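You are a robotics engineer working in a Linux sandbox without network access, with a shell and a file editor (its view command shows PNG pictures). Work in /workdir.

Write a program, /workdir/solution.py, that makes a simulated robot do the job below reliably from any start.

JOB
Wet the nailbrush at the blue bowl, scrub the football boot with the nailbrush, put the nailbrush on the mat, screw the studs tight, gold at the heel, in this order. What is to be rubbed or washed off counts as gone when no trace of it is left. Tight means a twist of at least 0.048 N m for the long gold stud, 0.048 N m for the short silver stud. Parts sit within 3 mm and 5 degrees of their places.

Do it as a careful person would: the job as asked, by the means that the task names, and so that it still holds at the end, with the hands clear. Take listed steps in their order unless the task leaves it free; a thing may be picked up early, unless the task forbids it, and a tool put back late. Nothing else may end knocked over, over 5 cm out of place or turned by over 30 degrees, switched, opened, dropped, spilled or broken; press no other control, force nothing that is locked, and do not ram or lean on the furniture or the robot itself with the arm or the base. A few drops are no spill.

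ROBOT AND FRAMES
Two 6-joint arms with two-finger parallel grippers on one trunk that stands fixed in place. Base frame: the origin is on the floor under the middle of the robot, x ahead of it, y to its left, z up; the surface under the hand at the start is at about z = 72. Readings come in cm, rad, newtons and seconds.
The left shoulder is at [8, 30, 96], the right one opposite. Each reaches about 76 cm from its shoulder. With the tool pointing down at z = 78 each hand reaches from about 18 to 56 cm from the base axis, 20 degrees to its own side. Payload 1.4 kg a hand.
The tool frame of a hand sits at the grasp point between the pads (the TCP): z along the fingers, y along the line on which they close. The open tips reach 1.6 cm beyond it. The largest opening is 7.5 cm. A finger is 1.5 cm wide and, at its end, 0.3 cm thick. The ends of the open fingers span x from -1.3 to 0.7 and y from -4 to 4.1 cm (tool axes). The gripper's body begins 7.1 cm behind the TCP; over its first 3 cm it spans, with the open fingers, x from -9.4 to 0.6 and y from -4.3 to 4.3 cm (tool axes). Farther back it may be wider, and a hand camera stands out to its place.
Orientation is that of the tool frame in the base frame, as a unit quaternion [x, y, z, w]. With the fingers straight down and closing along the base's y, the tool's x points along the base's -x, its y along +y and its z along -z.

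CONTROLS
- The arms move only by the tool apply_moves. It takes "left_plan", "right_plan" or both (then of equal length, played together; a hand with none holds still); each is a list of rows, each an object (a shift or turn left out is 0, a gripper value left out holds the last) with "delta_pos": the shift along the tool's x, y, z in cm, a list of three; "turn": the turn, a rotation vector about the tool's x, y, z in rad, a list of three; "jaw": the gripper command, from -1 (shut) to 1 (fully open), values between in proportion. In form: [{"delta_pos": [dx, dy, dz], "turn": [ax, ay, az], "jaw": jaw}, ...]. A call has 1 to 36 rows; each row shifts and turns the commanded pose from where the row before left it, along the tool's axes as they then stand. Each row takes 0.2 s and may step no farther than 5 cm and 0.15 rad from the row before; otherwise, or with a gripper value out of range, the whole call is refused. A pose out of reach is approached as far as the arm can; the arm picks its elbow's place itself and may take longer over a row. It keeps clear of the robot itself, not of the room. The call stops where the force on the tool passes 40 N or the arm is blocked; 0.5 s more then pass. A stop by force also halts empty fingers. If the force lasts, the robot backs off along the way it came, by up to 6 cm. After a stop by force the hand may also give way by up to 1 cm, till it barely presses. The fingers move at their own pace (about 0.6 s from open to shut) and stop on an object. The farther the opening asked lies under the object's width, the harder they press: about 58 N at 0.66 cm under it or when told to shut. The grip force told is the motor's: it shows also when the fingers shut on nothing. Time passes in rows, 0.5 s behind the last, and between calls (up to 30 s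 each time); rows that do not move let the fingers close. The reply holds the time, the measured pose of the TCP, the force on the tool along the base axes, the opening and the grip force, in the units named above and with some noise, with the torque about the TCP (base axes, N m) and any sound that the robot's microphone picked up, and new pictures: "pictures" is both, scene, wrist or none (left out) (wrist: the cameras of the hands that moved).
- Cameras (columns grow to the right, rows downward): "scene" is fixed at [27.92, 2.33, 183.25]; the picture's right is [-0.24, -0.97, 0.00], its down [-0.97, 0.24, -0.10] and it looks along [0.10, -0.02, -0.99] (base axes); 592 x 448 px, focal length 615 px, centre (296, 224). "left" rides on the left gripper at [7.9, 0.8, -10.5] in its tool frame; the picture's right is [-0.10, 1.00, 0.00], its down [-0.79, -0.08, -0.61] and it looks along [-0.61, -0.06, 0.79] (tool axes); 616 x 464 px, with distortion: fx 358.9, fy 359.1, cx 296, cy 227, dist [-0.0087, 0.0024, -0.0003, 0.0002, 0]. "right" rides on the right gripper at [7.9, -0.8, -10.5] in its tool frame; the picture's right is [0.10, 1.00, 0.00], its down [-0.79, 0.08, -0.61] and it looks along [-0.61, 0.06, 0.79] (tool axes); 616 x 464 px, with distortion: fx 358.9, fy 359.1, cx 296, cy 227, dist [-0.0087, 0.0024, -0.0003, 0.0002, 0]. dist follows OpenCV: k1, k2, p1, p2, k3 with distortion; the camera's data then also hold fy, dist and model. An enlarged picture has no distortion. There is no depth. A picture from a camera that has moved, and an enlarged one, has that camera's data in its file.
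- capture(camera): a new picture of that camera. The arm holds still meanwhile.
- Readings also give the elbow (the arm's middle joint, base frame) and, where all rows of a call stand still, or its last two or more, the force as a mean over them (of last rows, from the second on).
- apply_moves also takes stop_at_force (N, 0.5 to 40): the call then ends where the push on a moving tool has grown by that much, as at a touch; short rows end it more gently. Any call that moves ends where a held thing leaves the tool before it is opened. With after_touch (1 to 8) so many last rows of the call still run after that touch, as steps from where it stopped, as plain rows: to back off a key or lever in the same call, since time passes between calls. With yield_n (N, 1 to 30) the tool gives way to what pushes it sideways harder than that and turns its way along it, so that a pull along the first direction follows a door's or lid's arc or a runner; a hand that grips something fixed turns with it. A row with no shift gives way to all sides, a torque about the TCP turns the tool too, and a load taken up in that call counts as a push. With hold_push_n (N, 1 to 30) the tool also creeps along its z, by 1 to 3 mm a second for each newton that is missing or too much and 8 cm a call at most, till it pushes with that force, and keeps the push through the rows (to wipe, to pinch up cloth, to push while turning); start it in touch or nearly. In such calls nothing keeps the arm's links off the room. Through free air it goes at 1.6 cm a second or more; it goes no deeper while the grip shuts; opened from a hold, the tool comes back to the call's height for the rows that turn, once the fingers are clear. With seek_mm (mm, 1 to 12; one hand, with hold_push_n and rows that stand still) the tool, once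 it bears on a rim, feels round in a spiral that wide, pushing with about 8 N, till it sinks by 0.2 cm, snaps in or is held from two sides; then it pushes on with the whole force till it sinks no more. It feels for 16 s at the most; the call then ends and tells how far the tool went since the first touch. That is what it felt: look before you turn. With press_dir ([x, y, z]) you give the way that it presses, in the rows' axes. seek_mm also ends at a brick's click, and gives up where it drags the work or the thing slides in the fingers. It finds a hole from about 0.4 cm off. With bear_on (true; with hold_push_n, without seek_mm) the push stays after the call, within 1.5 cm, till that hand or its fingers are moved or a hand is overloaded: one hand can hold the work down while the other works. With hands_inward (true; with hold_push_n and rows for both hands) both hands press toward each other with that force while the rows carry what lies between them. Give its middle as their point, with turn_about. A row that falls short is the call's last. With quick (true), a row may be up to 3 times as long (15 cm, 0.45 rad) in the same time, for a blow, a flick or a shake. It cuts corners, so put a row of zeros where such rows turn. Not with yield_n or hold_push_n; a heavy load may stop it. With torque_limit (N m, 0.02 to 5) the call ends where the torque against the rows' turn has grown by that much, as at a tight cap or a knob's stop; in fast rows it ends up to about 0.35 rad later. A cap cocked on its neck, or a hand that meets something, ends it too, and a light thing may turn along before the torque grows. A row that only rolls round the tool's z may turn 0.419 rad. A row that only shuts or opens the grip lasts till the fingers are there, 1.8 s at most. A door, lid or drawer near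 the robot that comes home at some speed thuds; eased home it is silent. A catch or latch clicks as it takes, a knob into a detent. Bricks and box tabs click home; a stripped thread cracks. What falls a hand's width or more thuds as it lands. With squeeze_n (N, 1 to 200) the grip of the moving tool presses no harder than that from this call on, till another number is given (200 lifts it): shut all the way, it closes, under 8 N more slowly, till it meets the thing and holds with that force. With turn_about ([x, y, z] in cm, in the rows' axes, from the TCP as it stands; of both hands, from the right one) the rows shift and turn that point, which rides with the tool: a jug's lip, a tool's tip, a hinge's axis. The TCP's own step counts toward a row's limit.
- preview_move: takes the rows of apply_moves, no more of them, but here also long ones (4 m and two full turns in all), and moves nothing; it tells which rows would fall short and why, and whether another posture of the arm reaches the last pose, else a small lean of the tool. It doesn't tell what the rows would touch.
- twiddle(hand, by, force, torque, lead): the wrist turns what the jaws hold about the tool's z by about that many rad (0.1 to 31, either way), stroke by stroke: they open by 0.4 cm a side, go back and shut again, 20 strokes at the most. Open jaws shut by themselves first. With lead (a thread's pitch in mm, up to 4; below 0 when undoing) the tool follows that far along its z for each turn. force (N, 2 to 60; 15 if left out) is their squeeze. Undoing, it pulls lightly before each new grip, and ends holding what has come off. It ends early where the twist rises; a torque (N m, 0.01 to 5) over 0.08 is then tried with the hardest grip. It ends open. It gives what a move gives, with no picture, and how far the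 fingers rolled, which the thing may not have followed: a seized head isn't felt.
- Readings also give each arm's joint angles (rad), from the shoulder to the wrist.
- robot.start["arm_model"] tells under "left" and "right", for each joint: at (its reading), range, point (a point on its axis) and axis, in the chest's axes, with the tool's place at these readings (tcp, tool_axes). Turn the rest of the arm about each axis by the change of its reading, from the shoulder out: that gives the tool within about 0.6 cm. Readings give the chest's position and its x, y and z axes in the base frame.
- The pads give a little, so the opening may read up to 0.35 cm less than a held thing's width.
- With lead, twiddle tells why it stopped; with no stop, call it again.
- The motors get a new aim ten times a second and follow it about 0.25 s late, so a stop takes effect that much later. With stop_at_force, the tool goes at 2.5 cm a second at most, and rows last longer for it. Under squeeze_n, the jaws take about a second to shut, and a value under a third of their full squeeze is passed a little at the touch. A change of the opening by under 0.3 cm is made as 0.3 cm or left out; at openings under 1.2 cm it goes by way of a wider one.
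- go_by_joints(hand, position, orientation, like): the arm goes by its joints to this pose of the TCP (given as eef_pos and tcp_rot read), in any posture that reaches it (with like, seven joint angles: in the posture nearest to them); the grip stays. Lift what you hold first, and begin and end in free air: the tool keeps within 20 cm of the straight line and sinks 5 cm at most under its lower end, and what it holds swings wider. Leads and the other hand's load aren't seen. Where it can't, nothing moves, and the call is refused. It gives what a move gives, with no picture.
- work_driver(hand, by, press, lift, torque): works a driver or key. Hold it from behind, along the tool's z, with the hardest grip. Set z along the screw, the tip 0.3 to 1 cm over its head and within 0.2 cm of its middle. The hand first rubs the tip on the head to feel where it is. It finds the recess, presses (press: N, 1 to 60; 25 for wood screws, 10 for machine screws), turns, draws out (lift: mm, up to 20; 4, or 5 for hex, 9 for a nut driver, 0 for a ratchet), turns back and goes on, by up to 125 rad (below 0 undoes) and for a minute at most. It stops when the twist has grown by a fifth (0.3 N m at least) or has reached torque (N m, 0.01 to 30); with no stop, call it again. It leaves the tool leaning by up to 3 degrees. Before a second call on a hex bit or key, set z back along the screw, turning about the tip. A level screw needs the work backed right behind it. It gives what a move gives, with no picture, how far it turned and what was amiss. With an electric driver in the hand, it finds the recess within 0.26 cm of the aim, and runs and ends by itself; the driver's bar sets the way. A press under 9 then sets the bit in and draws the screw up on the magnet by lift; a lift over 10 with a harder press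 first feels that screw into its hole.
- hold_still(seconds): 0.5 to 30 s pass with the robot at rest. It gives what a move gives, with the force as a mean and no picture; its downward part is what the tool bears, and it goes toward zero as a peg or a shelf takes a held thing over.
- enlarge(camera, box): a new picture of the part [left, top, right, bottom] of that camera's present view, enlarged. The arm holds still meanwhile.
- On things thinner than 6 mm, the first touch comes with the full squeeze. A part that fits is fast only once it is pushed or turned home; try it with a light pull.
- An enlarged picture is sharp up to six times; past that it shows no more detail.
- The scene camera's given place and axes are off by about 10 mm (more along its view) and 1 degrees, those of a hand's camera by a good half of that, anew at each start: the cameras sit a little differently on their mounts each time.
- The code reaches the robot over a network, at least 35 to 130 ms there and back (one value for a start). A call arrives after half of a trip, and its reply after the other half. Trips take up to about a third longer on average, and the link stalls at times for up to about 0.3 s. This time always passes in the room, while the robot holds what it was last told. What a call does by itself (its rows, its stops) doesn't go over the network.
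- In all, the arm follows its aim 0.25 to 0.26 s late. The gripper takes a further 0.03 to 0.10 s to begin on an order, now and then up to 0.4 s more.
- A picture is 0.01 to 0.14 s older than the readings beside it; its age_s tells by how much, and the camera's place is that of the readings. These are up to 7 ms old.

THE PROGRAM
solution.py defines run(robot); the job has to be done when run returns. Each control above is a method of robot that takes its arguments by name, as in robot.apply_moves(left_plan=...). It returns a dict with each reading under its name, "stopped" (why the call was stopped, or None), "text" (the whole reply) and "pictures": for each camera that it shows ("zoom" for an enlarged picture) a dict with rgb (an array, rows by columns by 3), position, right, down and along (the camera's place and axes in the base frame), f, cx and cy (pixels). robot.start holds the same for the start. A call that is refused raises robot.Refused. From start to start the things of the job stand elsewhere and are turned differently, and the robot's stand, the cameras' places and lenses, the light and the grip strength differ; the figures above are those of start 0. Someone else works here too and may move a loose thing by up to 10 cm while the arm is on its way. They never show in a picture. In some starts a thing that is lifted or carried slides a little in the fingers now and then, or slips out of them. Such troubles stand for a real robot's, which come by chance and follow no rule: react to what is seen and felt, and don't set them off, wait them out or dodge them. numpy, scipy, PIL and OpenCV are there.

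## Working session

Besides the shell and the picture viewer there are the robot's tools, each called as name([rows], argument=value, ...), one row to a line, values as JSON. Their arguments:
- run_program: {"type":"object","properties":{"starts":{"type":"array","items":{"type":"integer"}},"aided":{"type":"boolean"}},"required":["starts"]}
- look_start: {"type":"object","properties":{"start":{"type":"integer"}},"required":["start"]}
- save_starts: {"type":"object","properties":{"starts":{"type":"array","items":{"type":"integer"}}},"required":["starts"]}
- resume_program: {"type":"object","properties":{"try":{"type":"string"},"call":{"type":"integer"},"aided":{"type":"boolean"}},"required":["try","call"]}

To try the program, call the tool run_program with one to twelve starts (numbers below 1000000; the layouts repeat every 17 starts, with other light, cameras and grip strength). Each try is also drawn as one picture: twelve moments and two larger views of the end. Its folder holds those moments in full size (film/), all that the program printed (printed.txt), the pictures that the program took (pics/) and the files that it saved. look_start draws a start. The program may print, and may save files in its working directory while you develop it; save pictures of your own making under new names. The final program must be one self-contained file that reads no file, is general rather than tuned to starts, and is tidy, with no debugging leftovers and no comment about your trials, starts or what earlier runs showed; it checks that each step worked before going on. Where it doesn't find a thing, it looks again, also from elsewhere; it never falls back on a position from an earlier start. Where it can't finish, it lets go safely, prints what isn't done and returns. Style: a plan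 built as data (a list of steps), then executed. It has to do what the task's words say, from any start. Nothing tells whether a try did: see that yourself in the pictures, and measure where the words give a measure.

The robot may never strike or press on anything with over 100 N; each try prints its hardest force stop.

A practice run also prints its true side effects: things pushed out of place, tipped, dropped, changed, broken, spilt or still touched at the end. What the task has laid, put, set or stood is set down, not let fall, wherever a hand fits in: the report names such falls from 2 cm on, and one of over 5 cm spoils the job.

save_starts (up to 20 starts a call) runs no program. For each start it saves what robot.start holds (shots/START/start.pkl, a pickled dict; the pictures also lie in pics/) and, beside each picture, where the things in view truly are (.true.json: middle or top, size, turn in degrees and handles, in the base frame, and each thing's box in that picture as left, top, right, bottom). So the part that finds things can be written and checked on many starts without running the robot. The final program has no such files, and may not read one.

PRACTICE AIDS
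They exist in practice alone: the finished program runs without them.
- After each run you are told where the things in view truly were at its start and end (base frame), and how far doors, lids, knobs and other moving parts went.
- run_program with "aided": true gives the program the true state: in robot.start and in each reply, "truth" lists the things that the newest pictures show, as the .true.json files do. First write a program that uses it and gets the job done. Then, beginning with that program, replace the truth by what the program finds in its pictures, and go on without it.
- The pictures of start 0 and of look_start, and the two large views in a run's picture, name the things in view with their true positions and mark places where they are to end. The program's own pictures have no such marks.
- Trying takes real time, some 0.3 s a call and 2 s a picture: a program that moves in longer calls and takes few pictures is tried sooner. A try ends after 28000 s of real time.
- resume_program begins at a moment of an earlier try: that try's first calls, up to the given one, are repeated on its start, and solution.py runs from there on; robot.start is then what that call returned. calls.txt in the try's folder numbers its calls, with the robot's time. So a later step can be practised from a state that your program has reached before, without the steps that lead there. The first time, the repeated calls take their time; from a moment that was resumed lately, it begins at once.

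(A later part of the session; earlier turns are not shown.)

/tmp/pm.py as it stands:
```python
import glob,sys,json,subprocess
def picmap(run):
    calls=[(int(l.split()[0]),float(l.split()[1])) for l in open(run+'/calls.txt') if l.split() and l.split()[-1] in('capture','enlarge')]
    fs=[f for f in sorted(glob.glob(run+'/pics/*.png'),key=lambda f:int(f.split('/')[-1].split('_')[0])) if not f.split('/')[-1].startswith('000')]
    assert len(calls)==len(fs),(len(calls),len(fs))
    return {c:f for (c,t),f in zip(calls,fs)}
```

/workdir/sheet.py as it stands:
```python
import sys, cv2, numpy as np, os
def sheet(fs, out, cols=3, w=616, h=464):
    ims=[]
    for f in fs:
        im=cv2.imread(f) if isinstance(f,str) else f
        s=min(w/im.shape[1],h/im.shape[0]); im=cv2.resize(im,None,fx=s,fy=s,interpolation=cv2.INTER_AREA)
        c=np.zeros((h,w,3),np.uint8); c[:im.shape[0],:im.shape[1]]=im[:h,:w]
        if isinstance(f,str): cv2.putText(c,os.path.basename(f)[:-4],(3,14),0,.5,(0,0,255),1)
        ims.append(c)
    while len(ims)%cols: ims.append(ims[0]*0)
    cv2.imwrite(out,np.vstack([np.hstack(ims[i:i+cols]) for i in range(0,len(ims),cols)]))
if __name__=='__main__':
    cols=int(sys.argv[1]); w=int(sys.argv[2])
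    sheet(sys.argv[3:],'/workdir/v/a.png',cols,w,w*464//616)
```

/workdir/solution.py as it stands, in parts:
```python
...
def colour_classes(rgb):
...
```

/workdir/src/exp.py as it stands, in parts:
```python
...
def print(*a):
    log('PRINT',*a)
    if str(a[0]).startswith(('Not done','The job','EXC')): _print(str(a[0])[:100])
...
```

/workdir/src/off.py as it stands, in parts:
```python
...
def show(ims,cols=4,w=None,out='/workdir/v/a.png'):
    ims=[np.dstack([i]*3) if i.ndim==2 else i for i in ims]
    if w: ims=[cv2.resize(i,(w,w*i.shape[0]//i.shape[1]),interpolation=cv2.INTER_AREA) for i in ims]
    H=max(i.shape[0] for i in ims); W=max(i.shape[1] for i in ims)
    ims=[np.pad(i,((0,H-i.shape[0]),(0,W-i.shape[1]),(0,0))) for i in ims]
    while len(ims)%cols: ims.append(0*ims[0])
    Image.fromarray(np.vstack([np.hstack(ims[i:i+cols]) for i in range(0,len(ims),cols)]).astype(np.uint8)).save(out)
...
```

run_program(starts=[203,213,214,215,216,217,218,219,220,221,222,223], aided=false)

```text
start 203: the program ran to its end; ended at 2673 s after 1367 calls; force stops 1, the hardest at 40 N; side effects: none; picture: runs/047_start203/film.png
truly, at the start (base frame, cm): nailbrush middle [32.6, -16.1, 74.1], turned -132.0 degrees; blue bowl middle [56.5, -16.1, 74.5], turned -14.0 degrees; football boot middle [50.0, 19.0, 82.0], turned -90.0 degrees; mat top [36.5, -15.0, 72.3], turned -90.0 degrees; long gold stud middle [37.5, 26.5, 74.5], turned -90.0 degrees; long gold stud middle [41.2, 18.3, 73.8], turned -117.0 degrees; short silver stud middle [30.5, 29.2, 73.0], turned -74.0 degrees; short silver stud middle [32.1, 21.7, 73.9], turned 23.0 degrees; short silver stud middle [34.6, 15.2, 73.9], turned 133.0 degrees; short silver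 stud middle [40.1, 7.1, 73.9], turned -108.0 degrees; iron shoe last middle [50.0, 19.0, 79.0], turned -90.0 degrees; small green work board middle [45.0, 19.0, 72.9], turned -90.0 degrees
truly, at the end (base frame, cm): nailbrush middle [35.8, -14.7, 74.1], turned -110.0 degrees; blue bowl middle [56.4, -16.1, 74.5], turned -14.0 degrees; football boot middle [50.4, 19.0, 82.0], turned -90.0 degrees; mat top [36.5, -15.0, 72.3], turned -90.0 degrees; long gold stud middle [52.4, 28.7, 87.1], turned 90.0 degrees; long gold stud middle [48.3, 28.7, 87.1], turned 119.0 degrees; short silver stud middle [47.4, 16.2, 86.9], turned 132.0 degrees; short silver stud middle [47.4, 10.5, 86.9], turned -114.0 degrees; short silver stud middle [52.9, 10.5, 86.9], turned -111.0 degrees; short silver stud middle [53.7, 16.2, 86.9], turned 15.0 degrees
screw a silver stud tight in the near middle socket: the hand has drifted off the stud
The job is done.

start 213: the program ran to its end; ended at 2778 s after 1424 calls; force stops 0; side effects: none; picture: runs/047_start213/film.png
truly, at the start (base frame, cm): nailbrush middle [49.9, -21.1, 74.1], turned -95.0 degrees; blue bowl middle [67.5, -19.1, 74.5], turned -146.0 degrees; football boot middle [60.0, 14.0, 82.0], turned -90.0 degrees; mat top [46.5, -20.0, 72.3], turned -90.0 degrees; long gold stud middle [43.1, 19.2, 74.1], turned 49.0 degrees; long gold stud middle [40.9, 11.9, 73.2], turned -125.0 degrees; short silver stud middle [42.2, 31.0, 73.9], turned 104.0 degrees; short silver stud middle [44.7, 14.3, 73.7], turned 96.0 degrees; short silver stud middle [52.0, 9.0, 73.9], turned 109.0 degrees; short silver stud middle [42.4, 1.5, 73.9], turned -145.0 degrees; small green work board middle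 [55.0, 14.0, 72.9], turned -90.0 degrees; iron shoe last middle [60.0, 14.0, 79.0], turned -90.0 degrees
truly, at the end (base frame, cm): nailbrush middle [45.8, -20.6, 74.1], turned -92.0 degrees; blue bowl middle [67.5, -19.1, 74.5], turned -146.0 degrees; football boot middle [60.1, 14.2, 82.0], turned -90.0 degrees; mat top [46.5, -20.0, 72.3], turned -90.0 degrees; long gold stud middle [62.1, 23.9, 87.1], turned -154.0 degrees; long gold stud middle [58.0, 23.9, 87.1], turned 25.0 degrees; short silver stud middle [57.2, 5.7, 86.9], turned -114.0 degrees; short silver stud middle [57.2, 11.4, 86.9], turned 28.0 degrees; short silver stud middle [62.7, 5.7, 86.9], turned 140.0 degrees; short silver stud middle [63.5, 11.4, 86.9], turned -99.0 degrees
The job is done.

start 214: the program ran to its end; ended at 2667 s after 1436 calls; force stops 0; side effects: none; picture: runs/047_start214/film.png
truly, at the start (base frame, cm): nailbrush middle [44.0, -20.1, 74.1], turned -69.0 degrees; blue bowl middle [58.6, -23.8, 74.5], turned -49.0 degrees; football boot middle [60.0, 9.0, 82.0], turned -90.0 degrees; mat top [46.5, -25.0, 72.3], turned -90.0 degrees; long gold stud middle [39.4, 16.0, 72.8], turned -117.0 degrees; long gold stud middle [51.6, 4.3, 74.1], turned -42.0 degrees; short silver stud middle [37.4, 30.5, 72.8], turned 27.0 degrees; short silver stud middle [51.7, 11.3, 73.9], turned 140.0 degrees; short silver stud middle [42.9, 1.0, 73.9], turned -115.0 degrees; short silver stud middle [48.3, -7.5, 73.9], turned 60.0 degrees; small green work board middle [55.0, 9.0, 72.9], turned -90.0 degrees; iron shoe last middle [60.0, 9.0, 79.0], turned -90.0 degrees
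truly, at the end (base frame, cm): nailbrush middle [46.2, -24.7, 74.1], turned 140.0 degrees; blue bowl middle [58.6, -23.8, 74.5], turned -49.0 degrees; football boot middle [60.1, 9.1, 82.0], turned -91.0 degrees; long gold stud middle [58.1, 18.8, 87.1], turned -162.0 degrees; long gold stud middle [62.2, 18.8, 87.1], turned 79.0 degrees; short silver stud middle [57.2, 6.3, 86.9], turned 102.0 degrees; short silver stud middle [63.5, 6.2, 86.9], turned -128.0 degrees; short silver stud middle [57.1, 0.6, 86.9], turned 55.0 degrees; short silver stud middle [62.6, 0.6, 86.9], turned -136.0 degrees
The job is done.

start 215: the program ran to its end; ended at 2673 s after 1366 calls; force stops 0; side effects: none; picture: runs/047_start215/film.png
truly, at the start (base frame, cm): nailbrush middle [34.8, -30.1, 74.1], turned 14.0 degrees; blue bowl middle [51.3, -22.0, 74.5], turned 88.0 degrees; football boot middle [50.0, 9.0, 82.0], turned -90.0 degrees; mat top [36.5, -25.0, 72.3], turned -90.0 degrees; long gold stud middle [29.7, 18.5, 72.9], turned 67.0 degrees; long gold stud middle [33.2, 4.1, 74.1], turned -130.0 degrees; short silver stud middle [40.9, 21.5, 73.9], turned -79.0 degrees; short silver stud middle [39.7, 11.8, 73.8], turned 56.0 degrees; short silver stud middle [37.3, -10.4, 73.9], turned 137.0 degrees; iron shoe last middle [50.0, 9.0, 79.0], turned -90.0 degrees; small green work board middle [45.0, 9.0, 72.9], turned -90.0 degrees; leaflet middle [80.9, 43.5, 85.3], turned -90.0 degrees
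truly, at the end (base frame, cm): nailbrush middle [36.0, -25.8, 74.1], turned -61.0 degrees; blue bowl middle [51.2, -22.0, 74.5], turned 88.0 degrees; football boot middle [50.3, 9.2, 82.0], turned -90.0 degrees; mat top [36.5, -25.0, 72.3], turned -90.0 degrees; long gold stud middle [48.3, 18.9, 87.1], turned 106.0 degrees; long gold stud middle [52.4, 18.9, 87.1], turned 78.0 degrees; short silver stud middle [47.4, 0.7, 86.9], turned 54.0 degrees; short silver stud middle [47.4, 6.4, 86.9], turned 149.0 degrees; short silver stud middle [53.7, 6.4, 86.9], turned -117.0 degrees; short silver stud middle [52.9, 0.7, 86.9], turned -63.0 degrees
The job is done.

start 216: the program ran to its end; ended at 2709 s after 1394 calls; force stops 0; side effects: none; picture: runs/047_start216/film.png
truly, at the start (base frame, cm): nailbrush middle [40.7, -17.7, 74.1], turned -82.0 degrees; blue bowl middle [55.0, -13.6, 74.5], turned -66.0 degrees; football boot middle [55.0, 19.0, 82.0], turned -90.0 degrees; mat top [41.5, -15.0, 72.3], turned -90.0 degrees; long gold stud middle [45.0, 34.3, 74.1], turned -12.0 degrees; long gold stud middle [45.7, 17.1, 74.1], turned 75.0 degrees; short silver stud middle [44.5, 40.1, 73.9], turned -133.0 degrees; short silver stud middle [37.4, 24.9, 73.9], turned -94.0 degrees; short silver stud middle [33.7, 15.8, 73.0], turned -149.0 degrees; short silver stud middle [37.3, 5.5, 73.9], turned 50.0 degrees; small green work board middle [50.0, 19.0, 72.9], turned -90.0 degrees; iron shoe last middle [55.0, 19.0, 79.0], turned -90.0 degrees
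truly, at the end (base frame, cm): nailbrush middle [41.5, -15.0, 74.1], turned 101.0 degrees; blue bowl middle [55.0, -13.6, 74.5], turned -67.0 degrees; football boot middle [55.2, 19.0, 82.0], turned -90.0 degrees; mat top [41.5, -15.0, 72.3], turned -90.0 degrees; long gold stud middle [57.3, 28.7, 87.1], turned 90.0 degrees; long gold stud middle [53.2, 28.8, 87.1], turned -150.0 degrees; short silver stud middle [52.3, 10.6, 86.9], turned 8.0 degrees; short silver stud middle [58.6, 16.2, 86.9], turned 62.0 degrees; short silver stud middle [52.3, 16.3, 86.9], turned 105.0 degrees; short silver stud middle [57.8, 10.5, 86.9], turned -170.0 degrees
The job is done.

start 217: the program ran to its end; ended at 2689 s after 1401 calls; force stops 0; side effects: none; picture: runs/047_start217/film.png
truly, at the start (base frame, cm): nailbrush middle [49.6, -16.2, 74.1], turned 115.0 degrees; blue bowl middle [68.0, -17.5, 74.5], turned 27.0 degrees; football boot middle [60.0, 19.0, 82.0], turned -90.0 degrees; mat top [46.5, -15.0, 72.3], turned -90.0 degrees; long gold stud middle [39.4, 30.0, 72.8], turned -42.0 degrees; long gold stud middle [44.1, 19.9, 74.1], turned 154.0 degrees; short silver stud middle [54.6, 37.9, 73.9], turned -127.0 degrees; short silver stud middle [40.7, 24.3, 73.0], turned 68.0 degrees; short silver stud middle [51.6, 14.4, 73.9], turned 113.0 degrees; short silver stud middle [43.1, 5.0, 73.9], turned 136.0 degrees; small green work board middle [55.0, 19.0, 72.9], turned -90.0 degrees; iron shoe last middle [60.0, 19.0, 79.0], turned -90.0 degrees
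truly, at the end (base frame, cm): nailbrush middle [46.1, -14.5, 74.1], turned 100.0 degrees; blue bowl middle [68.0, -17.5, 74.5], turned 27.0 degrees; football boot middle [60.2, 19.2, 82.0], turned -90.0 degrees; mat top [46.5, -15.0, 72.3], turned -90.0 degrees; long gold stud middle [58.1, 28.9, 87.1], turned -31.0 degrees; long gold stud middle [62.2, 28.9, 87.1], turned -31.0 degrees; short silver stud middle [62.7, 10.7, 86.9], turned 4.0 degrees; short silver stud middle [57.2, 16.4, 86.9], turned -165.0 degrees; short silver stud middle [57.2, 10.7, 86.9], turned -111.0 degrees; short silver stud middle [63.5, 16.4, 86.9], turned -46.0 degrees
The job is done.

start 218: the program ran to its end; ended at 2773 s after 1480 calls; force stops 0; side effects: none; picture: runs/047_start218/film.png
truly, at the start (base frame, cm): nailbrush middle [40.6, -24.5, 74.1], turned 84.0 degrees; blue bowl middle [62.1, -21.0, 74.5], turned -162.0 degrees; football boot middle [55.0, 14.0, 82.0], turned -90.0 degrees; mat top [41.5, -20.0, 72.3], turned -90.0 degrees; long gold stud middle [40.8, 29.4, 74.0], turned -104.0 degrees; long gold stud middle [33.5, 11.3, 72.8], turned 46.0 degrees; short silver stud middle [39.0, 32.7, 73.9], turned -49.0 degrees; short silver stud middle [35.8, 21.2, 73.0], turned -46.0 degrees; short silver stud middle [37.8, 9.3, 73.9], turned -30.0 degrees; short silver stud middle [39.1, 1.5, 73.9], turned -9.0 degrees; iron shoe last middle [55.0, 14.0, 79.0], turned -90.0 degrees; small green work board middle [50.0, 14.0, 72.9], turned -90.0 degrees
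truly, at the end (base frame, cm): nailbrush middle [41.5, -19.7, 74.1], turned -80.0 degrees; blue bowl middle [62.1, -21.0, 74.5], turned -162.0 degrees; football boot middle [55.0, 14.1, 82.0], turned -90.0 degrees; mat top [41.5, -20.0, 72.3], turned -90.0 degrees; long gold stud middle [57.1, 23.8, 87.1], turned -36.0 degrees; long gold stud middle [53.0, 23.8, 87.1], turned 112.0 degrees; short silver stud middle [58.4, 11.3, 86.9], turned 131.0 degrees; short silver stud middle [52.1, 11.3, 86.9], turned 70.0 degrees; short silver stud middle [52.1, 5.6, 86.9], turned 124.0 degrees; short silver stud middle [57.6, 5.6, 86.9], turned 125.0 degrees
wet the brush at the bowl: stopped in row 7 (right hand): the held thing left the tool; the commanded pose is now the measured one
The job is done.

start 219: the program ran to its end; ended at 2691 s after 1309 calls; force stops 0; side effects: none; picture: runs/047_start219/film.png
truly, at the start (base frame, cm): nailbrush middle [29.7, -15.2, 74.1], turned -66.0 degrees; blue bowl middle [54.0, -19.3, 74.5], turned 116.0 degrees; football boot middle [45.0, 19.0, 82.0], turned -90.0 degrees; mat top [31.5, -15.0, 72.3], turned -90.0 degrees; long gold stud middle [37.1, 33.0, 74.1], turned -173.0 degrees; long gold stud middle [28.9, 21.8, 73.8], turned -104.0 degrees; short silver stud middle [41.4, 36.9, 73.9], turned 136.0 degrees; short silver stud middle [36.1, 24.2, 73.9], turned -71.0 degrees; short silver stud middle [37.1, 14.2, 73.9], turned 88.0 degrees; short silver stud middle [31.6, 3.7, 73.9], turned -28.0 degrees; iron shoe last middle [45.0, 19.0, 79.0], turned -90.0 degrees; small green work board middle [40.0, 19.0, 72.9], turned -90.0 degrees; leaflet middle [75.9, 8.5, 85.3], turned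 -90.0 degrees; leaflet middle [75.9, 53.5, 85.3], turned -90.0 degrees
truly, at the end (base frame, cm): nailbrush middle [31.4, -16.3, 74.1], turned 71.0 degrees; blue bowl middle [54.0, -19.3, 74.5], turned 116.0 degrees; football boot middle [45.1, 19.3, 82.0], turned -90.0 degrees; mat top [31.5, -15.0, 72.3], turned -90.0 degrees; long gold stud middle [47.1, 29.0, 87.1], turned 30.0 degrees; long gold stud middle [43.0, 29.0, 87.1], turned -120.0 degrees; short silver stud middle [42.2, 10.8, 86.9], turned -57.0 degrees; short silver stud middle [42.2, 16.5, 86.9], turned 71.0 degrees; short silver stud middle [48.5, 16.5, 86.9], turned -137.0 degrees; short silver stud middle [47.7, 10.8, 86.9], turned 150.0 degrees
screw a silver stud tight in the far middle socket: the stud does not show where it was
The job is done.

start 220: the program ran to its end; ended at 2516 s after 1192 calls; force stops 0; side effects: none; picture: runs/047_start220/film.png
truly, at the start (base frame, cm): nailbrush middle [32.6, -16.1, 74.1], turned -132.0 degrees; blue bowl middle [56.5, -16.1, 74.5], turned -14.0 degrees; football boot middle [50.0, 19.0, 82.0], turned -90.0 degrees; mat top [36.5, -15.0, 72.3], turned -90.0 degrees; long gold stud middle [37.5, 26.5, 74.5], turned -90.0 degrees; long gold stud middle [41.2, 18.3, 73.8], turned -117.0 degrees; short silver stud middle [30.5, 29.2, 73.0], turned -74.0 degrees; short silver stud middle [32.1, 21.7, 73.9], turned 23.0 degrees; short silver stud middle [34.6, 15.2, 73.9], turned 133.0 degrees; short silver stud middle [40.1, 7.1, 73.9], turned -108.0 degrees; iron shoe last middle [50.0, 19.0, 79.0], turned -90.0 degrees; small green work board middle [45.0, 19.0, 72.9], turned -90.0 degrees
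truly, at the end (base frame, cm): nailbrush middle [36.5, -14.6, 74.1], turned -110.0 degrees; blue bowl middle [56.4, -16.1, 74.5], turned -14.0 degrees; football boot middle [50.1, 19.2, 82.0], turned -90.0 degrees; mat top [36.5, -15.0, 72.3], turned -90.0 degrees; long gold stud middle [52.2, 28.9, 87.1], turned 89.0 degrees; long gold stud middle [48.1, 28.9, 87.1], turned 119.0 degrees; short silver stud middle [47.2, 16.4, 86.9], turned 103.0 degrees; short silver stud middle [47.2, 10.7, 86.9], turned -113.0 degrees; short silver stud middle [52.7, 10.7, 86.9], turned -111.0 degrees; short silver stud middle [53.5, 16.4, 86.9], turned 16.0 degrees
The job is done.

start 221: the program ran to its end; ended at 2362 s after 1151 calls; force stops 0; side effects: none; picture: runs/047_start221/film.png
truly, at the start (base frame, cm): nailbrush middle [37.1, -24.2, 74.1], turned 94.0 degrees; blue bowl middle [54.9, -23.9, 74.5], turned -18.0 degrees; football boot middle [50.0, 9.0, 82.0], turned -90.0 degrees; mat top [36.5, -25.0, 72.3], turned -90.0 degrees; long gold stud middle [40.4, 15.7, 74.1], turned -122.0 degrees; long gold stud middle [28.1, 5.3, 72.8], turned 9.0 degrees; short silver stud middle [35.8, 26.9, 73.9], turned 66.0 degrees; short silver stud middle [37.5, 11.5, 74.3], turned -39.0 degrees; short silver stud middle [41.5, 4.5, 73.9], turned 89.0 degrees; short silver stud middle [42.5, -9.2, 73.9], turned 153.0 degrees; iron shoe last middle [50.0, 9.0, 79.0], turned -90.0 degrees; small green work board middle [45.0, 9.0, 72.9], turned -90.0 degrees; leaflet middle [80.9, 43.5, 85.3], turned -90.0 degrees
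truly, at the end (base frame, cm): nailbrush middle [36.2, -24.2, 74.1], turned -70.0 degrees; blue bowl middle [54.9, -23.9, 74.5], turned -18.0 degrees; football boot middle [50.1, 9.0, 82.0], turned -91.0 degrees; mat top [36.5, -25.0, 72.3], turned -90.0 degrees; long gold stud middle [52.2, 18.7, 87.1], turned 18.0 degrees; long gold stud middle [48.1, 18.7, 87.1], turned 46.0 degrees; short silver stud middle [47.1, 0.5, 86.9], turned -123.0 degrees; short silver stud middle [47.2, 6.2, 86.9], turned 106.0 degrees; short silver stud middle [53.5, 6.2, 86.9], turned -115.0 degrees; short silver stud middle [52.6, 0.5, 86.9], turned -61.0 degrees
The job is done.

start 222: the program ran to its end; ended at 2663 s after 1373 calls; force stops 0; side effects: none; picture: runs/047_start222/film.png
truly, at the start (base frame, cm): nailbrush middle [31.9, -20.1, 74.1], turned 90.0 degrees; blue bowl middle [54.4, -24.8, 74.5], turned -122.0 degrees; football boot middle [50.0, 14.0, 82.0], turned -90.0 degrees; mat top [36.5, -20.0, 72.3], turned -90.0 degrees; long gold stud middle [32.5, 24.6, 74.1], turned -175.0 degrees; long gold stud middle [32.5, 12.6, 74.1], turned -98.0 degrees; short silver stud middle [42.7, 31.4, 73.9], turned 116.0 degrees; short silver stud middle [40.4, 21.9, 73.9], turned 146.0 degrees; short silver stud middle [32.6, 3.8, 73.9], turned 123.0 degrees; short silver stud middle [43.1, -1.1, 73.9], turned 108.0 degrees; iron shoe last middle [50.0, 14.0, 79.0], turned -90.0 degrees; small green work board middle [45.0, 14.0, 72.9], turned -90.0 degrees
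truly, at the end (base frame, cm): nailbrush middle [36.7, -20.0, 74.1], turned -70.0 degrees; blue bowl middle [54.3, -24.8, 74.5], turned -122.0 degrees; football boot middle [50.1, 14.1, 82.0], turned -90.0 degrees; mat top [36.5, -20.0, 72.3], turned -90.0 degrees; long gold stud middle [48.0, 23.8, 87.1], turned 24.0 degrees; long gold stud middle [52.1, 23.7, 87.1], turned 83.0 degrees; short silver stud middle [47.1, 5.6, 86.9], turned -120.0 degrees; short silver stud middle [47.1, 11.3, 86.9], turned -84.0 degrees; short silver stud middle [52.6, 5.5, 86.9], turned -57.0 degrees; short silver stud middle [53.4, 11.2, 86.9], turned -111.0 degrees
screw a silver stud tight in the far middle socket: the stud does not get tight
screw a gold stud tight in the near heel socket: the stud does not get tight
The job is done.

start 223: the program ran to its end; ended at 2730 s after 1399 calls; force stops 0; side effects: none; picture: runs/047_start223/film.png
truly, at the start (base frame, cm): nailbrush middle [42.3, -8.2, 74.1], turned 34.0 degrees; blue bowl middle [71.9, -10.8, 74.5], turned 80.0 degrees; football boot middle [60.0, 24.0, 82.0], turned -90.0 degrees; mat top [46.5, -10.0, 72.3], turned -90.0 degrees; long gold stud middle [42.9, 33.0, 74.1], turned 57.0 degrees; long gold stud middle [51.4, 22.9, 74.1], turned -152.0 degrees; short silver stud middle [49.2, 42.2, 73.9], turned 137.0 degrees; short silver stud middle [44.8, 25.6, 73.9], turned -148.0 degrees; short silver stud middle [40.8, 18.9, 73.0], turned 118.0 degrees; short silver stud middle [49.6, 7.4, 73.9], turned 40.0 degrees; small green work board middle [55.0, 24.0, 72.9], turned -90.0 degrees; iron shoe last middle [60.0, 24.0, 79.0], turned -90.0 degrees
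truly, at the end (base frame, cm): nailbrush middle [46.1, -9.9, 74.1], turned -70.0 degrees; blue bowl middle [71.8, -10.8, 74.5], turned 80.0 degrees; football boot middle [60.1, 24.1, 82.0], turned -90.0 degrees; mat top [46.5, -10.0, 72.3], turned -90.0 degrees; long gold stud middle [62.1, 33.8, 87.1], turned -145.0 degrees; long gold stud middle [58.0, 33.8, 87.1], turned 35.0 degrees; short silver stud middle [57.1, 21.3, 86.9], turned -38.0 degrees; short silver stud middle [57.1, 15.6, 86.9], turned 15.0 degrees; short silver stud middle [63.4, 21.3, 86.9], turned -43.0 degrees; short silver stud middle [62.6, 15.6, 86.9], turned 76.0 degrees
screw a silver stud tight in the near toe socket: the stud has slid in the fingers
The job is done.
```

```bash
cd /workdir; cmp solution.py bak/solution_047.py && cmp solution.py runs/047_start223/solution.py && echo same; python3 /tmp/soles.py 047; cp v/a.png v/soles.png; cat > /tmp/wet.py <<'E'
exec(open('/workdir/src/off.py').read())
import builtins; print=builtins.print
exec(open('/tmp/pm.py').read())
ims=[]
for run in sorted(glob.glob('/workdir/runs/047_start*')):
    fs=sorted(glob.glob(run+'/pics/*_right.png'),key=lambda f:int(f.split('/')[-1].split('_')[0]))
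    first_left=None; got=[]
    for f in fs:
        n=int(f.split('/')[-1].split('_')[0])
        if n<55 or n>200: continue
        rgb=np.array(Image.open(f).convert('RGB')).astype(np.float32); c=colour_classes(rgb)
        if c['blue'][:200,200:420].mean()>.08 and c['red'][90:280,240:370].mean()>.2: got.append((n,rgb))
    print(run[-3:],[n for n,_ in got])
    for n,rgb in (got[-2:] if len(got)>1 else []):
        im=rgb[:280,170:450].astype(np.uint8).copy(); cv2.putText(im,'%s #%d'%(run[-3:],n),(2,16),0,.6,(0,255,0),2); ims.append(im)
show(ims,8,w=230)
E
cd /tmp; python3 /tmp/wet.py
```

```text
same
203 [66, 68, 75, 76]
213 [63, 65, 72, 73]
214 [63, 66, 73, 74]
215 [69, 72, 79, 85, 86]
216 [74, 77, 84, 85]
217 [63, 65, 72, 73]
218 [137, 139, 146, 147]
219 [63, 67, 75, 76]
220 [85, 87, 95, 96]
221 [58, 61, 68, 69]
222 [63, 65, 72, 73]
223 [66, 69, 76, 77]
```

View /workdir/v/soles.png

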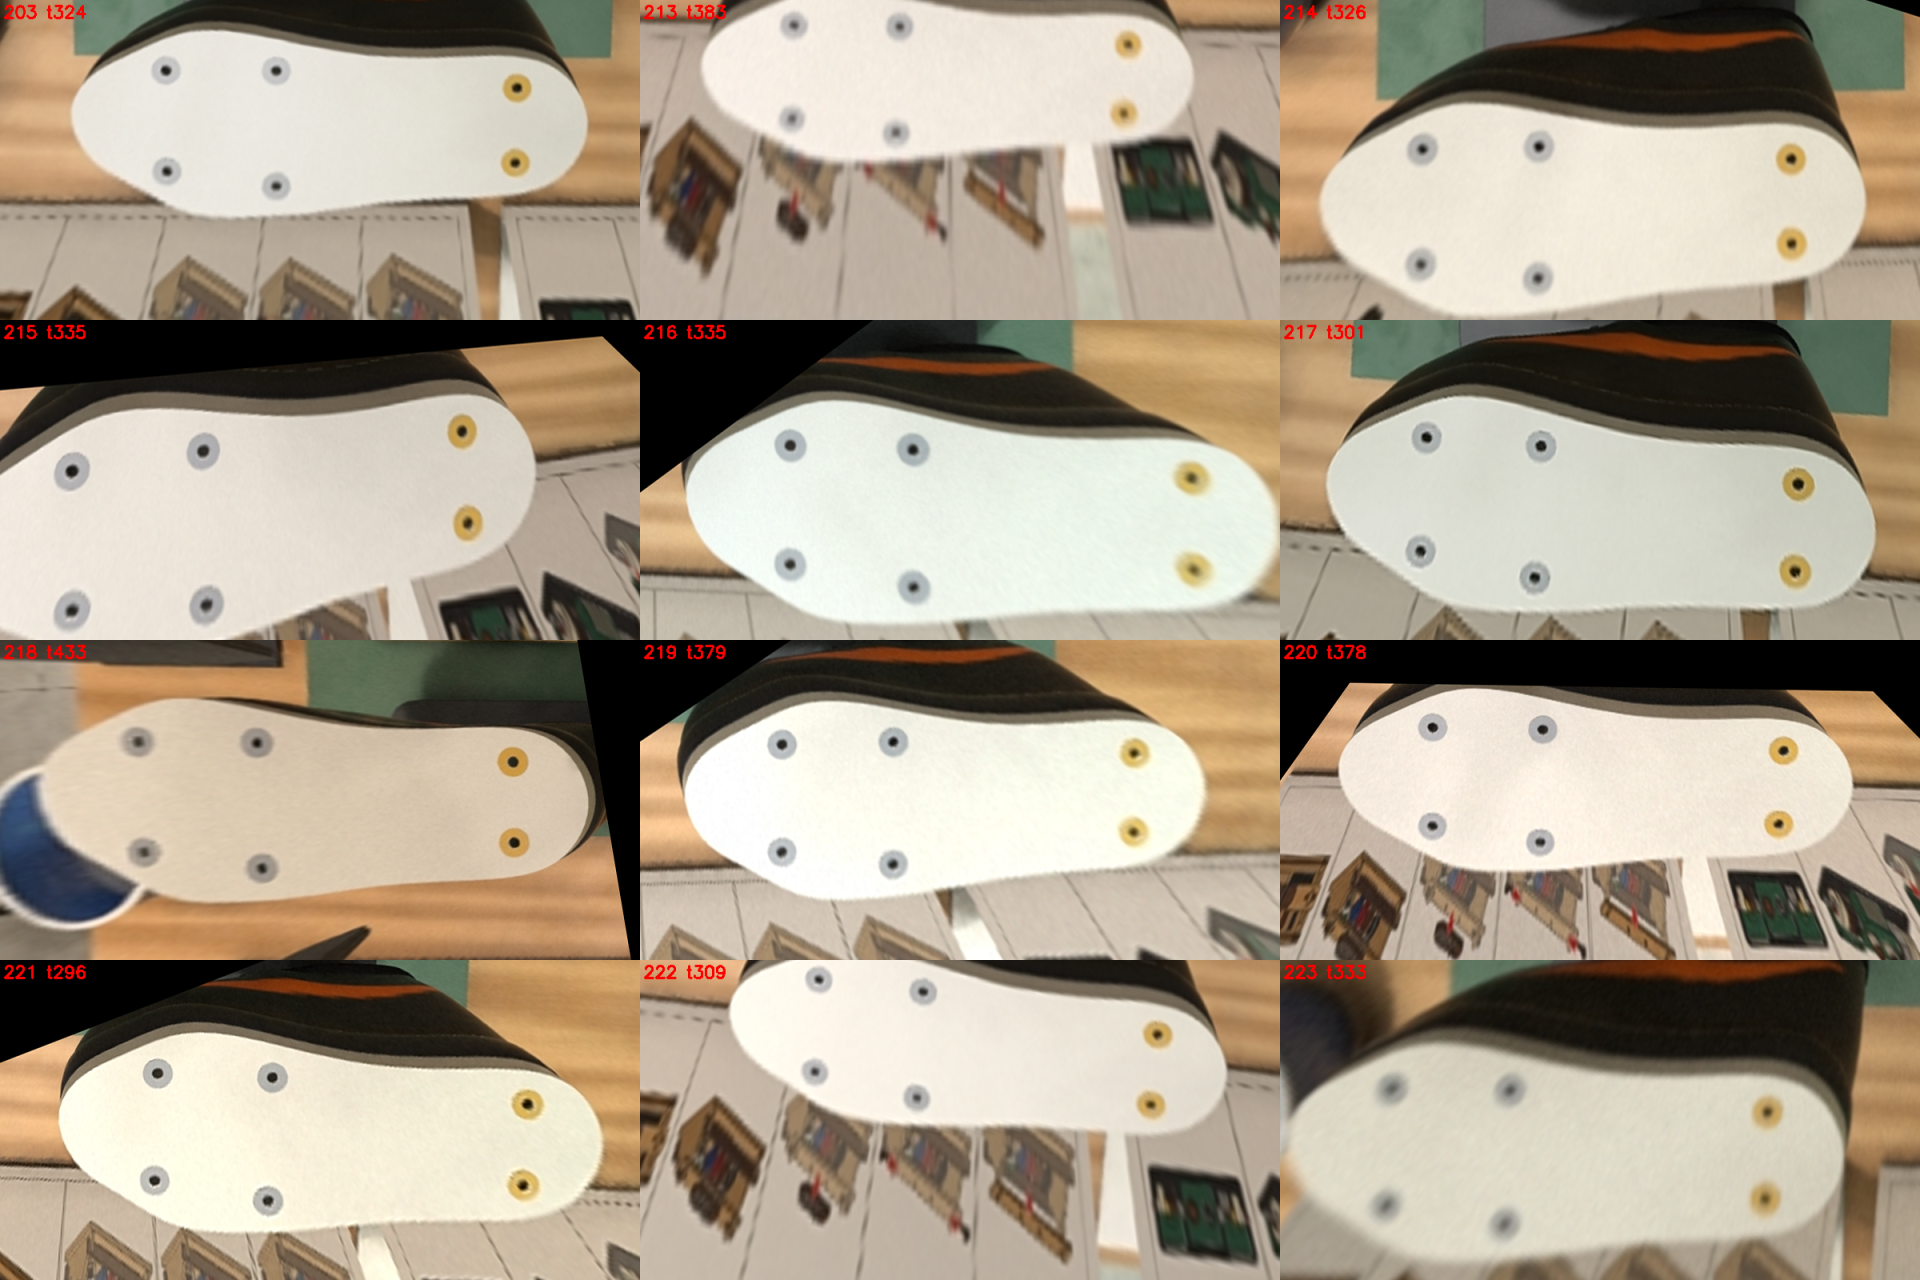

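View /workdir/v/a.png

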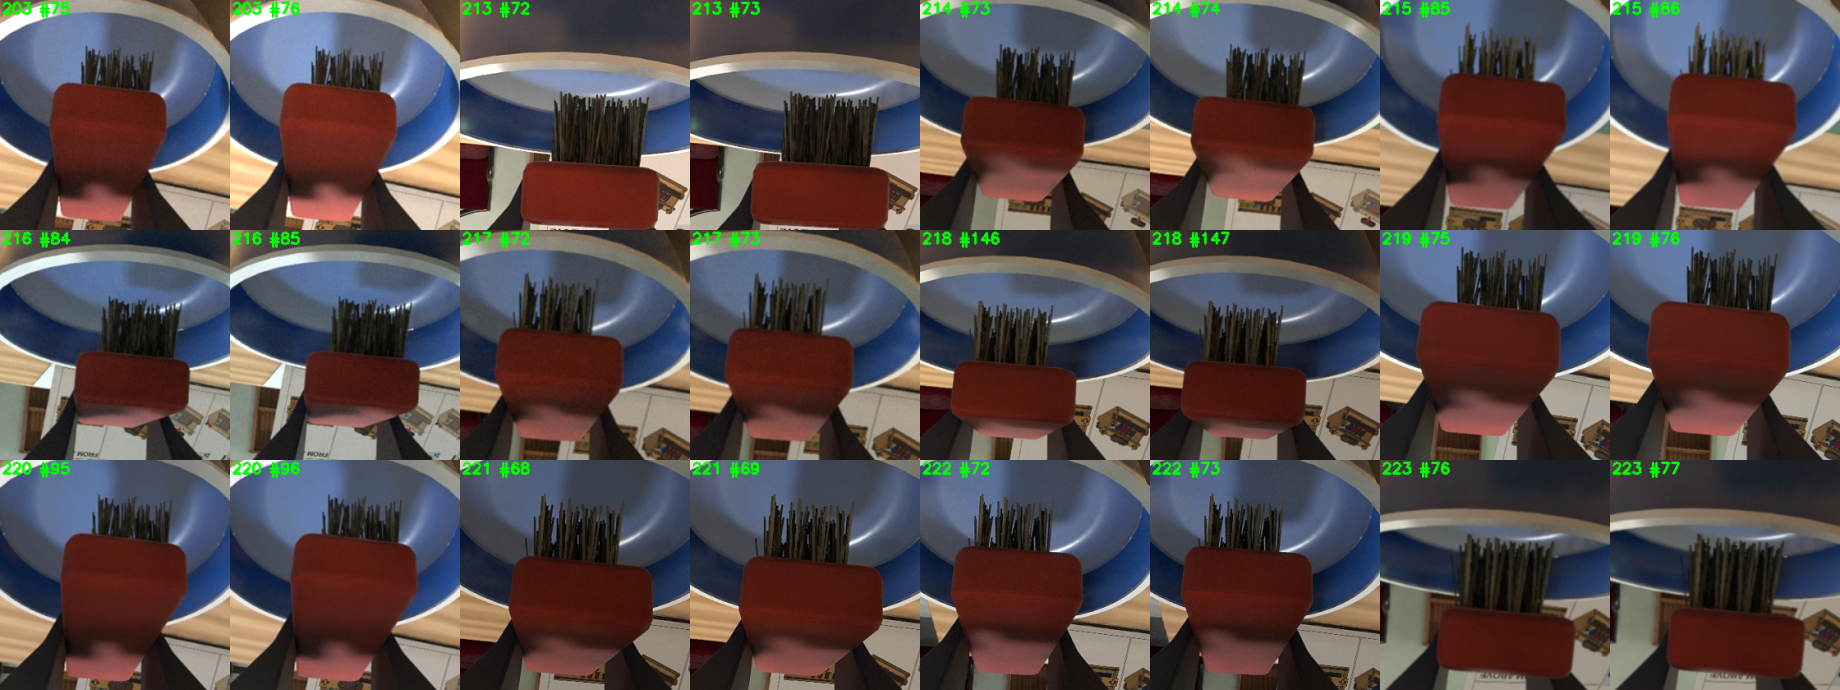

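View /workdir/runs/047_start214/film.png

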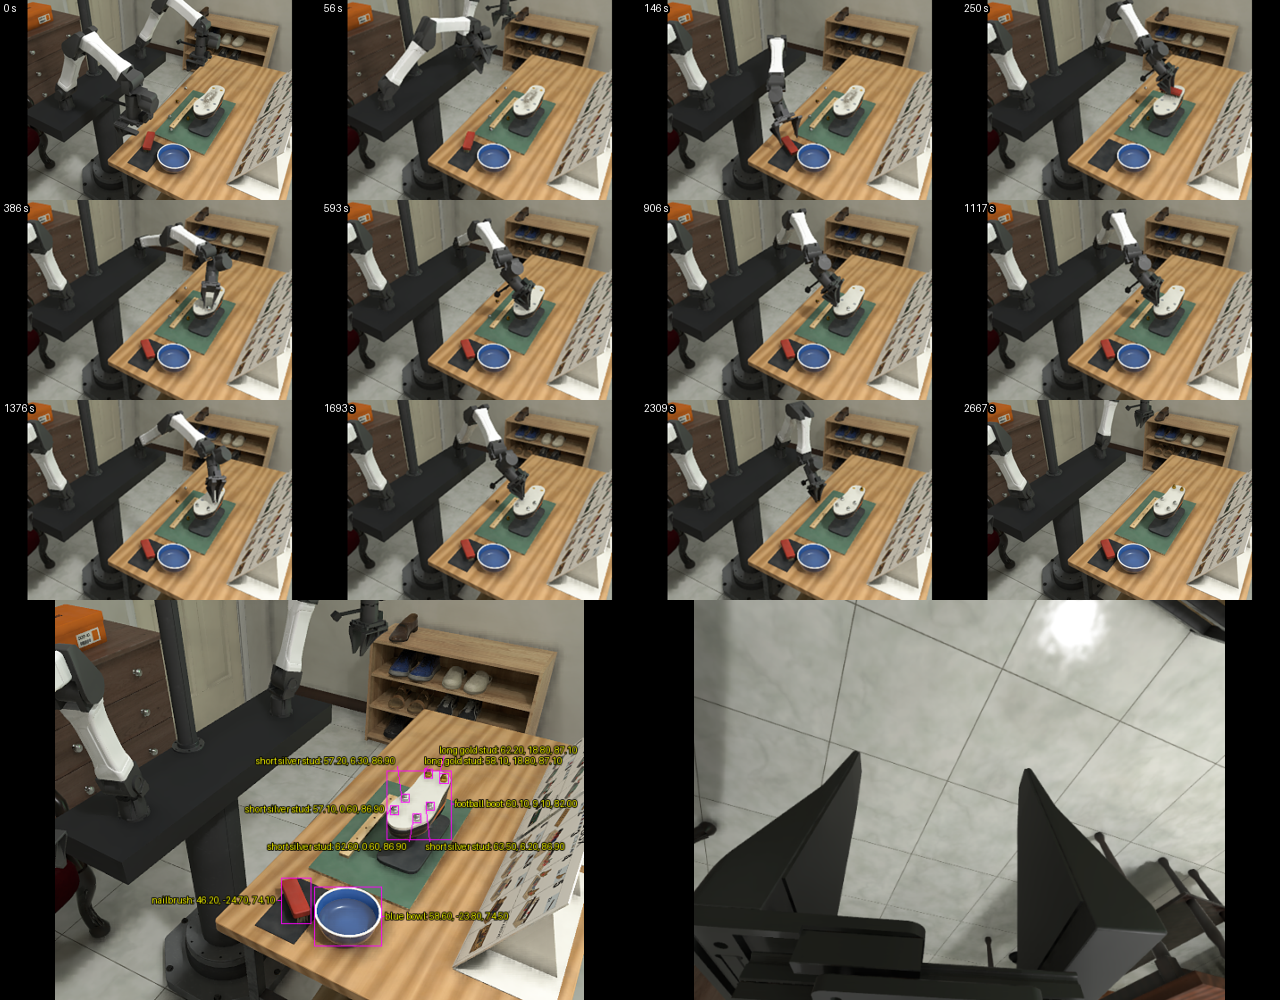

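```bash
cd /workdir; grep -v "apply_moves$\|capture$\|enlarge$\|go_by_joints$" runs/047_start203/calls.txt | head; P=runs/047_start218/pics; ls $P/*_right.png $P/*_left.png | sort -t/ -k4 -n | awk -F/ '{split($4,a,"_"); if (a[1]+0>52 && a[1]+0<140) print}' > /tmp/l.txt; wc -l /tmp/l.txt; python3 sheet.py 8 240 $(head -40 /tmp/l.txt); grep -n -i "trial\|start [0-9]\|earlier run\|TODO\|debug\|layout" solution.py; head -30 solution.py
```

```text
26 /tmp/l.txt
"""Wash a football boot with a nailbrush and screw its six studs in.

The scene camera gives rough places; all else is measured with the hand cameras, after each arm has been calibrated on
the boot's sockets. Lengths are in cm and angles in rad, in the base frame. A pose is a pair: place and rotation matrix.
The plan is the list of steps in make_plan, at the end of the file.
"""
import collections
import copy
import heapq
import itertools

import cv2
import numpy as np
from scipy import ndimage
from scipy.linalg import block_diag
from scipy.optimize import least_squares
from scipy.spatial.transform import Rotation
from scipy.special import ndtr

UP = np.array([0.0, 0.0, 1.0])
DEG = np.pi / 180


class Trouble(Exception):
    """A step could not be done."""


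class Stopped(Trouble):
    """The robot ended a move early."""
```

View /workdir/v/a.png

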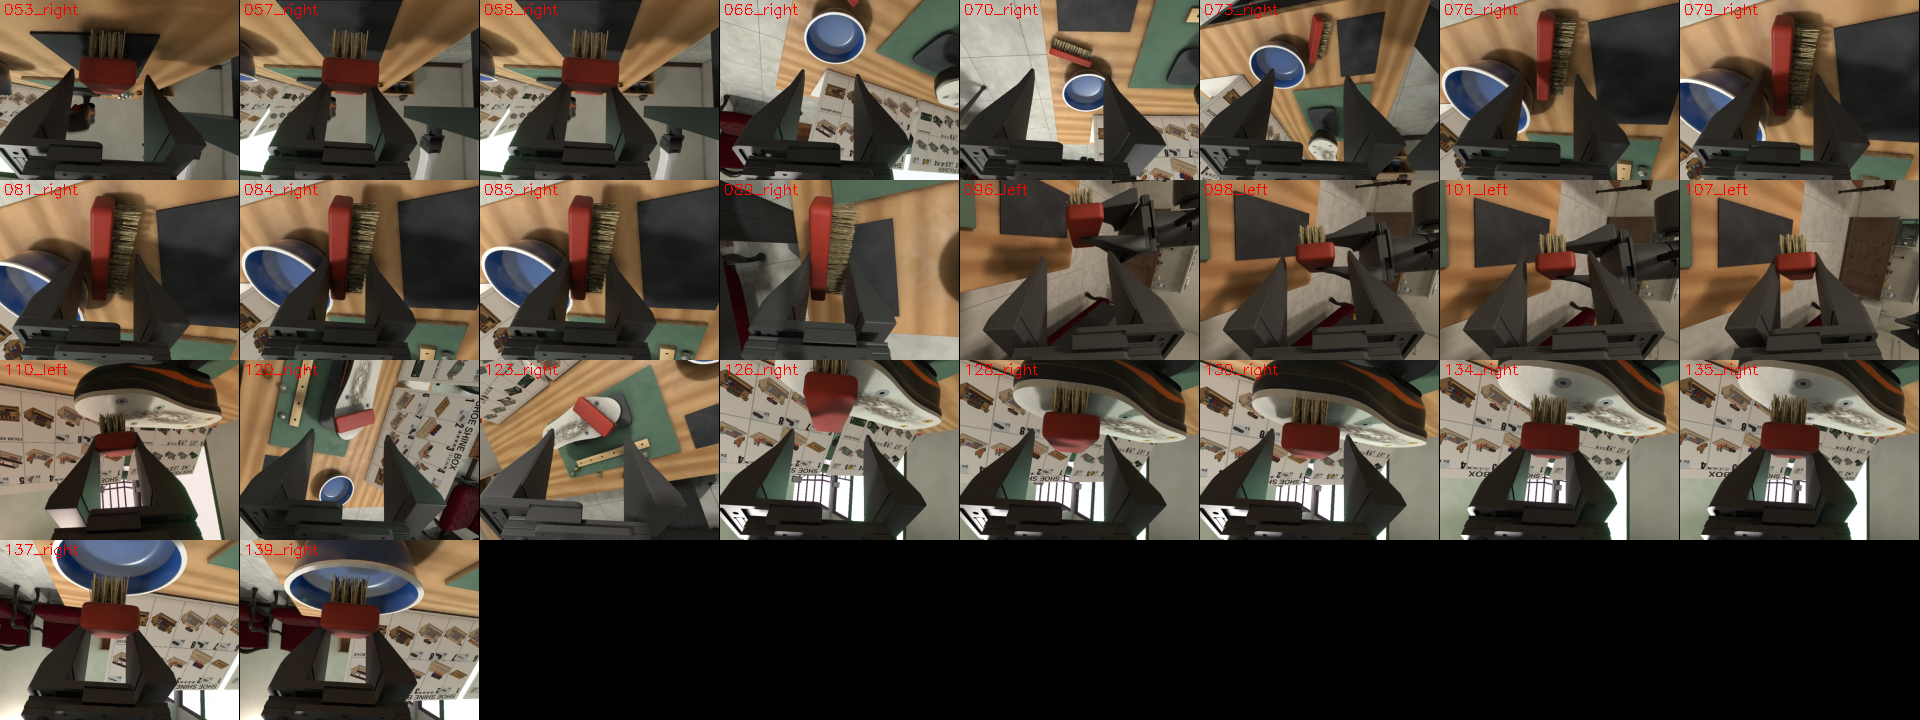

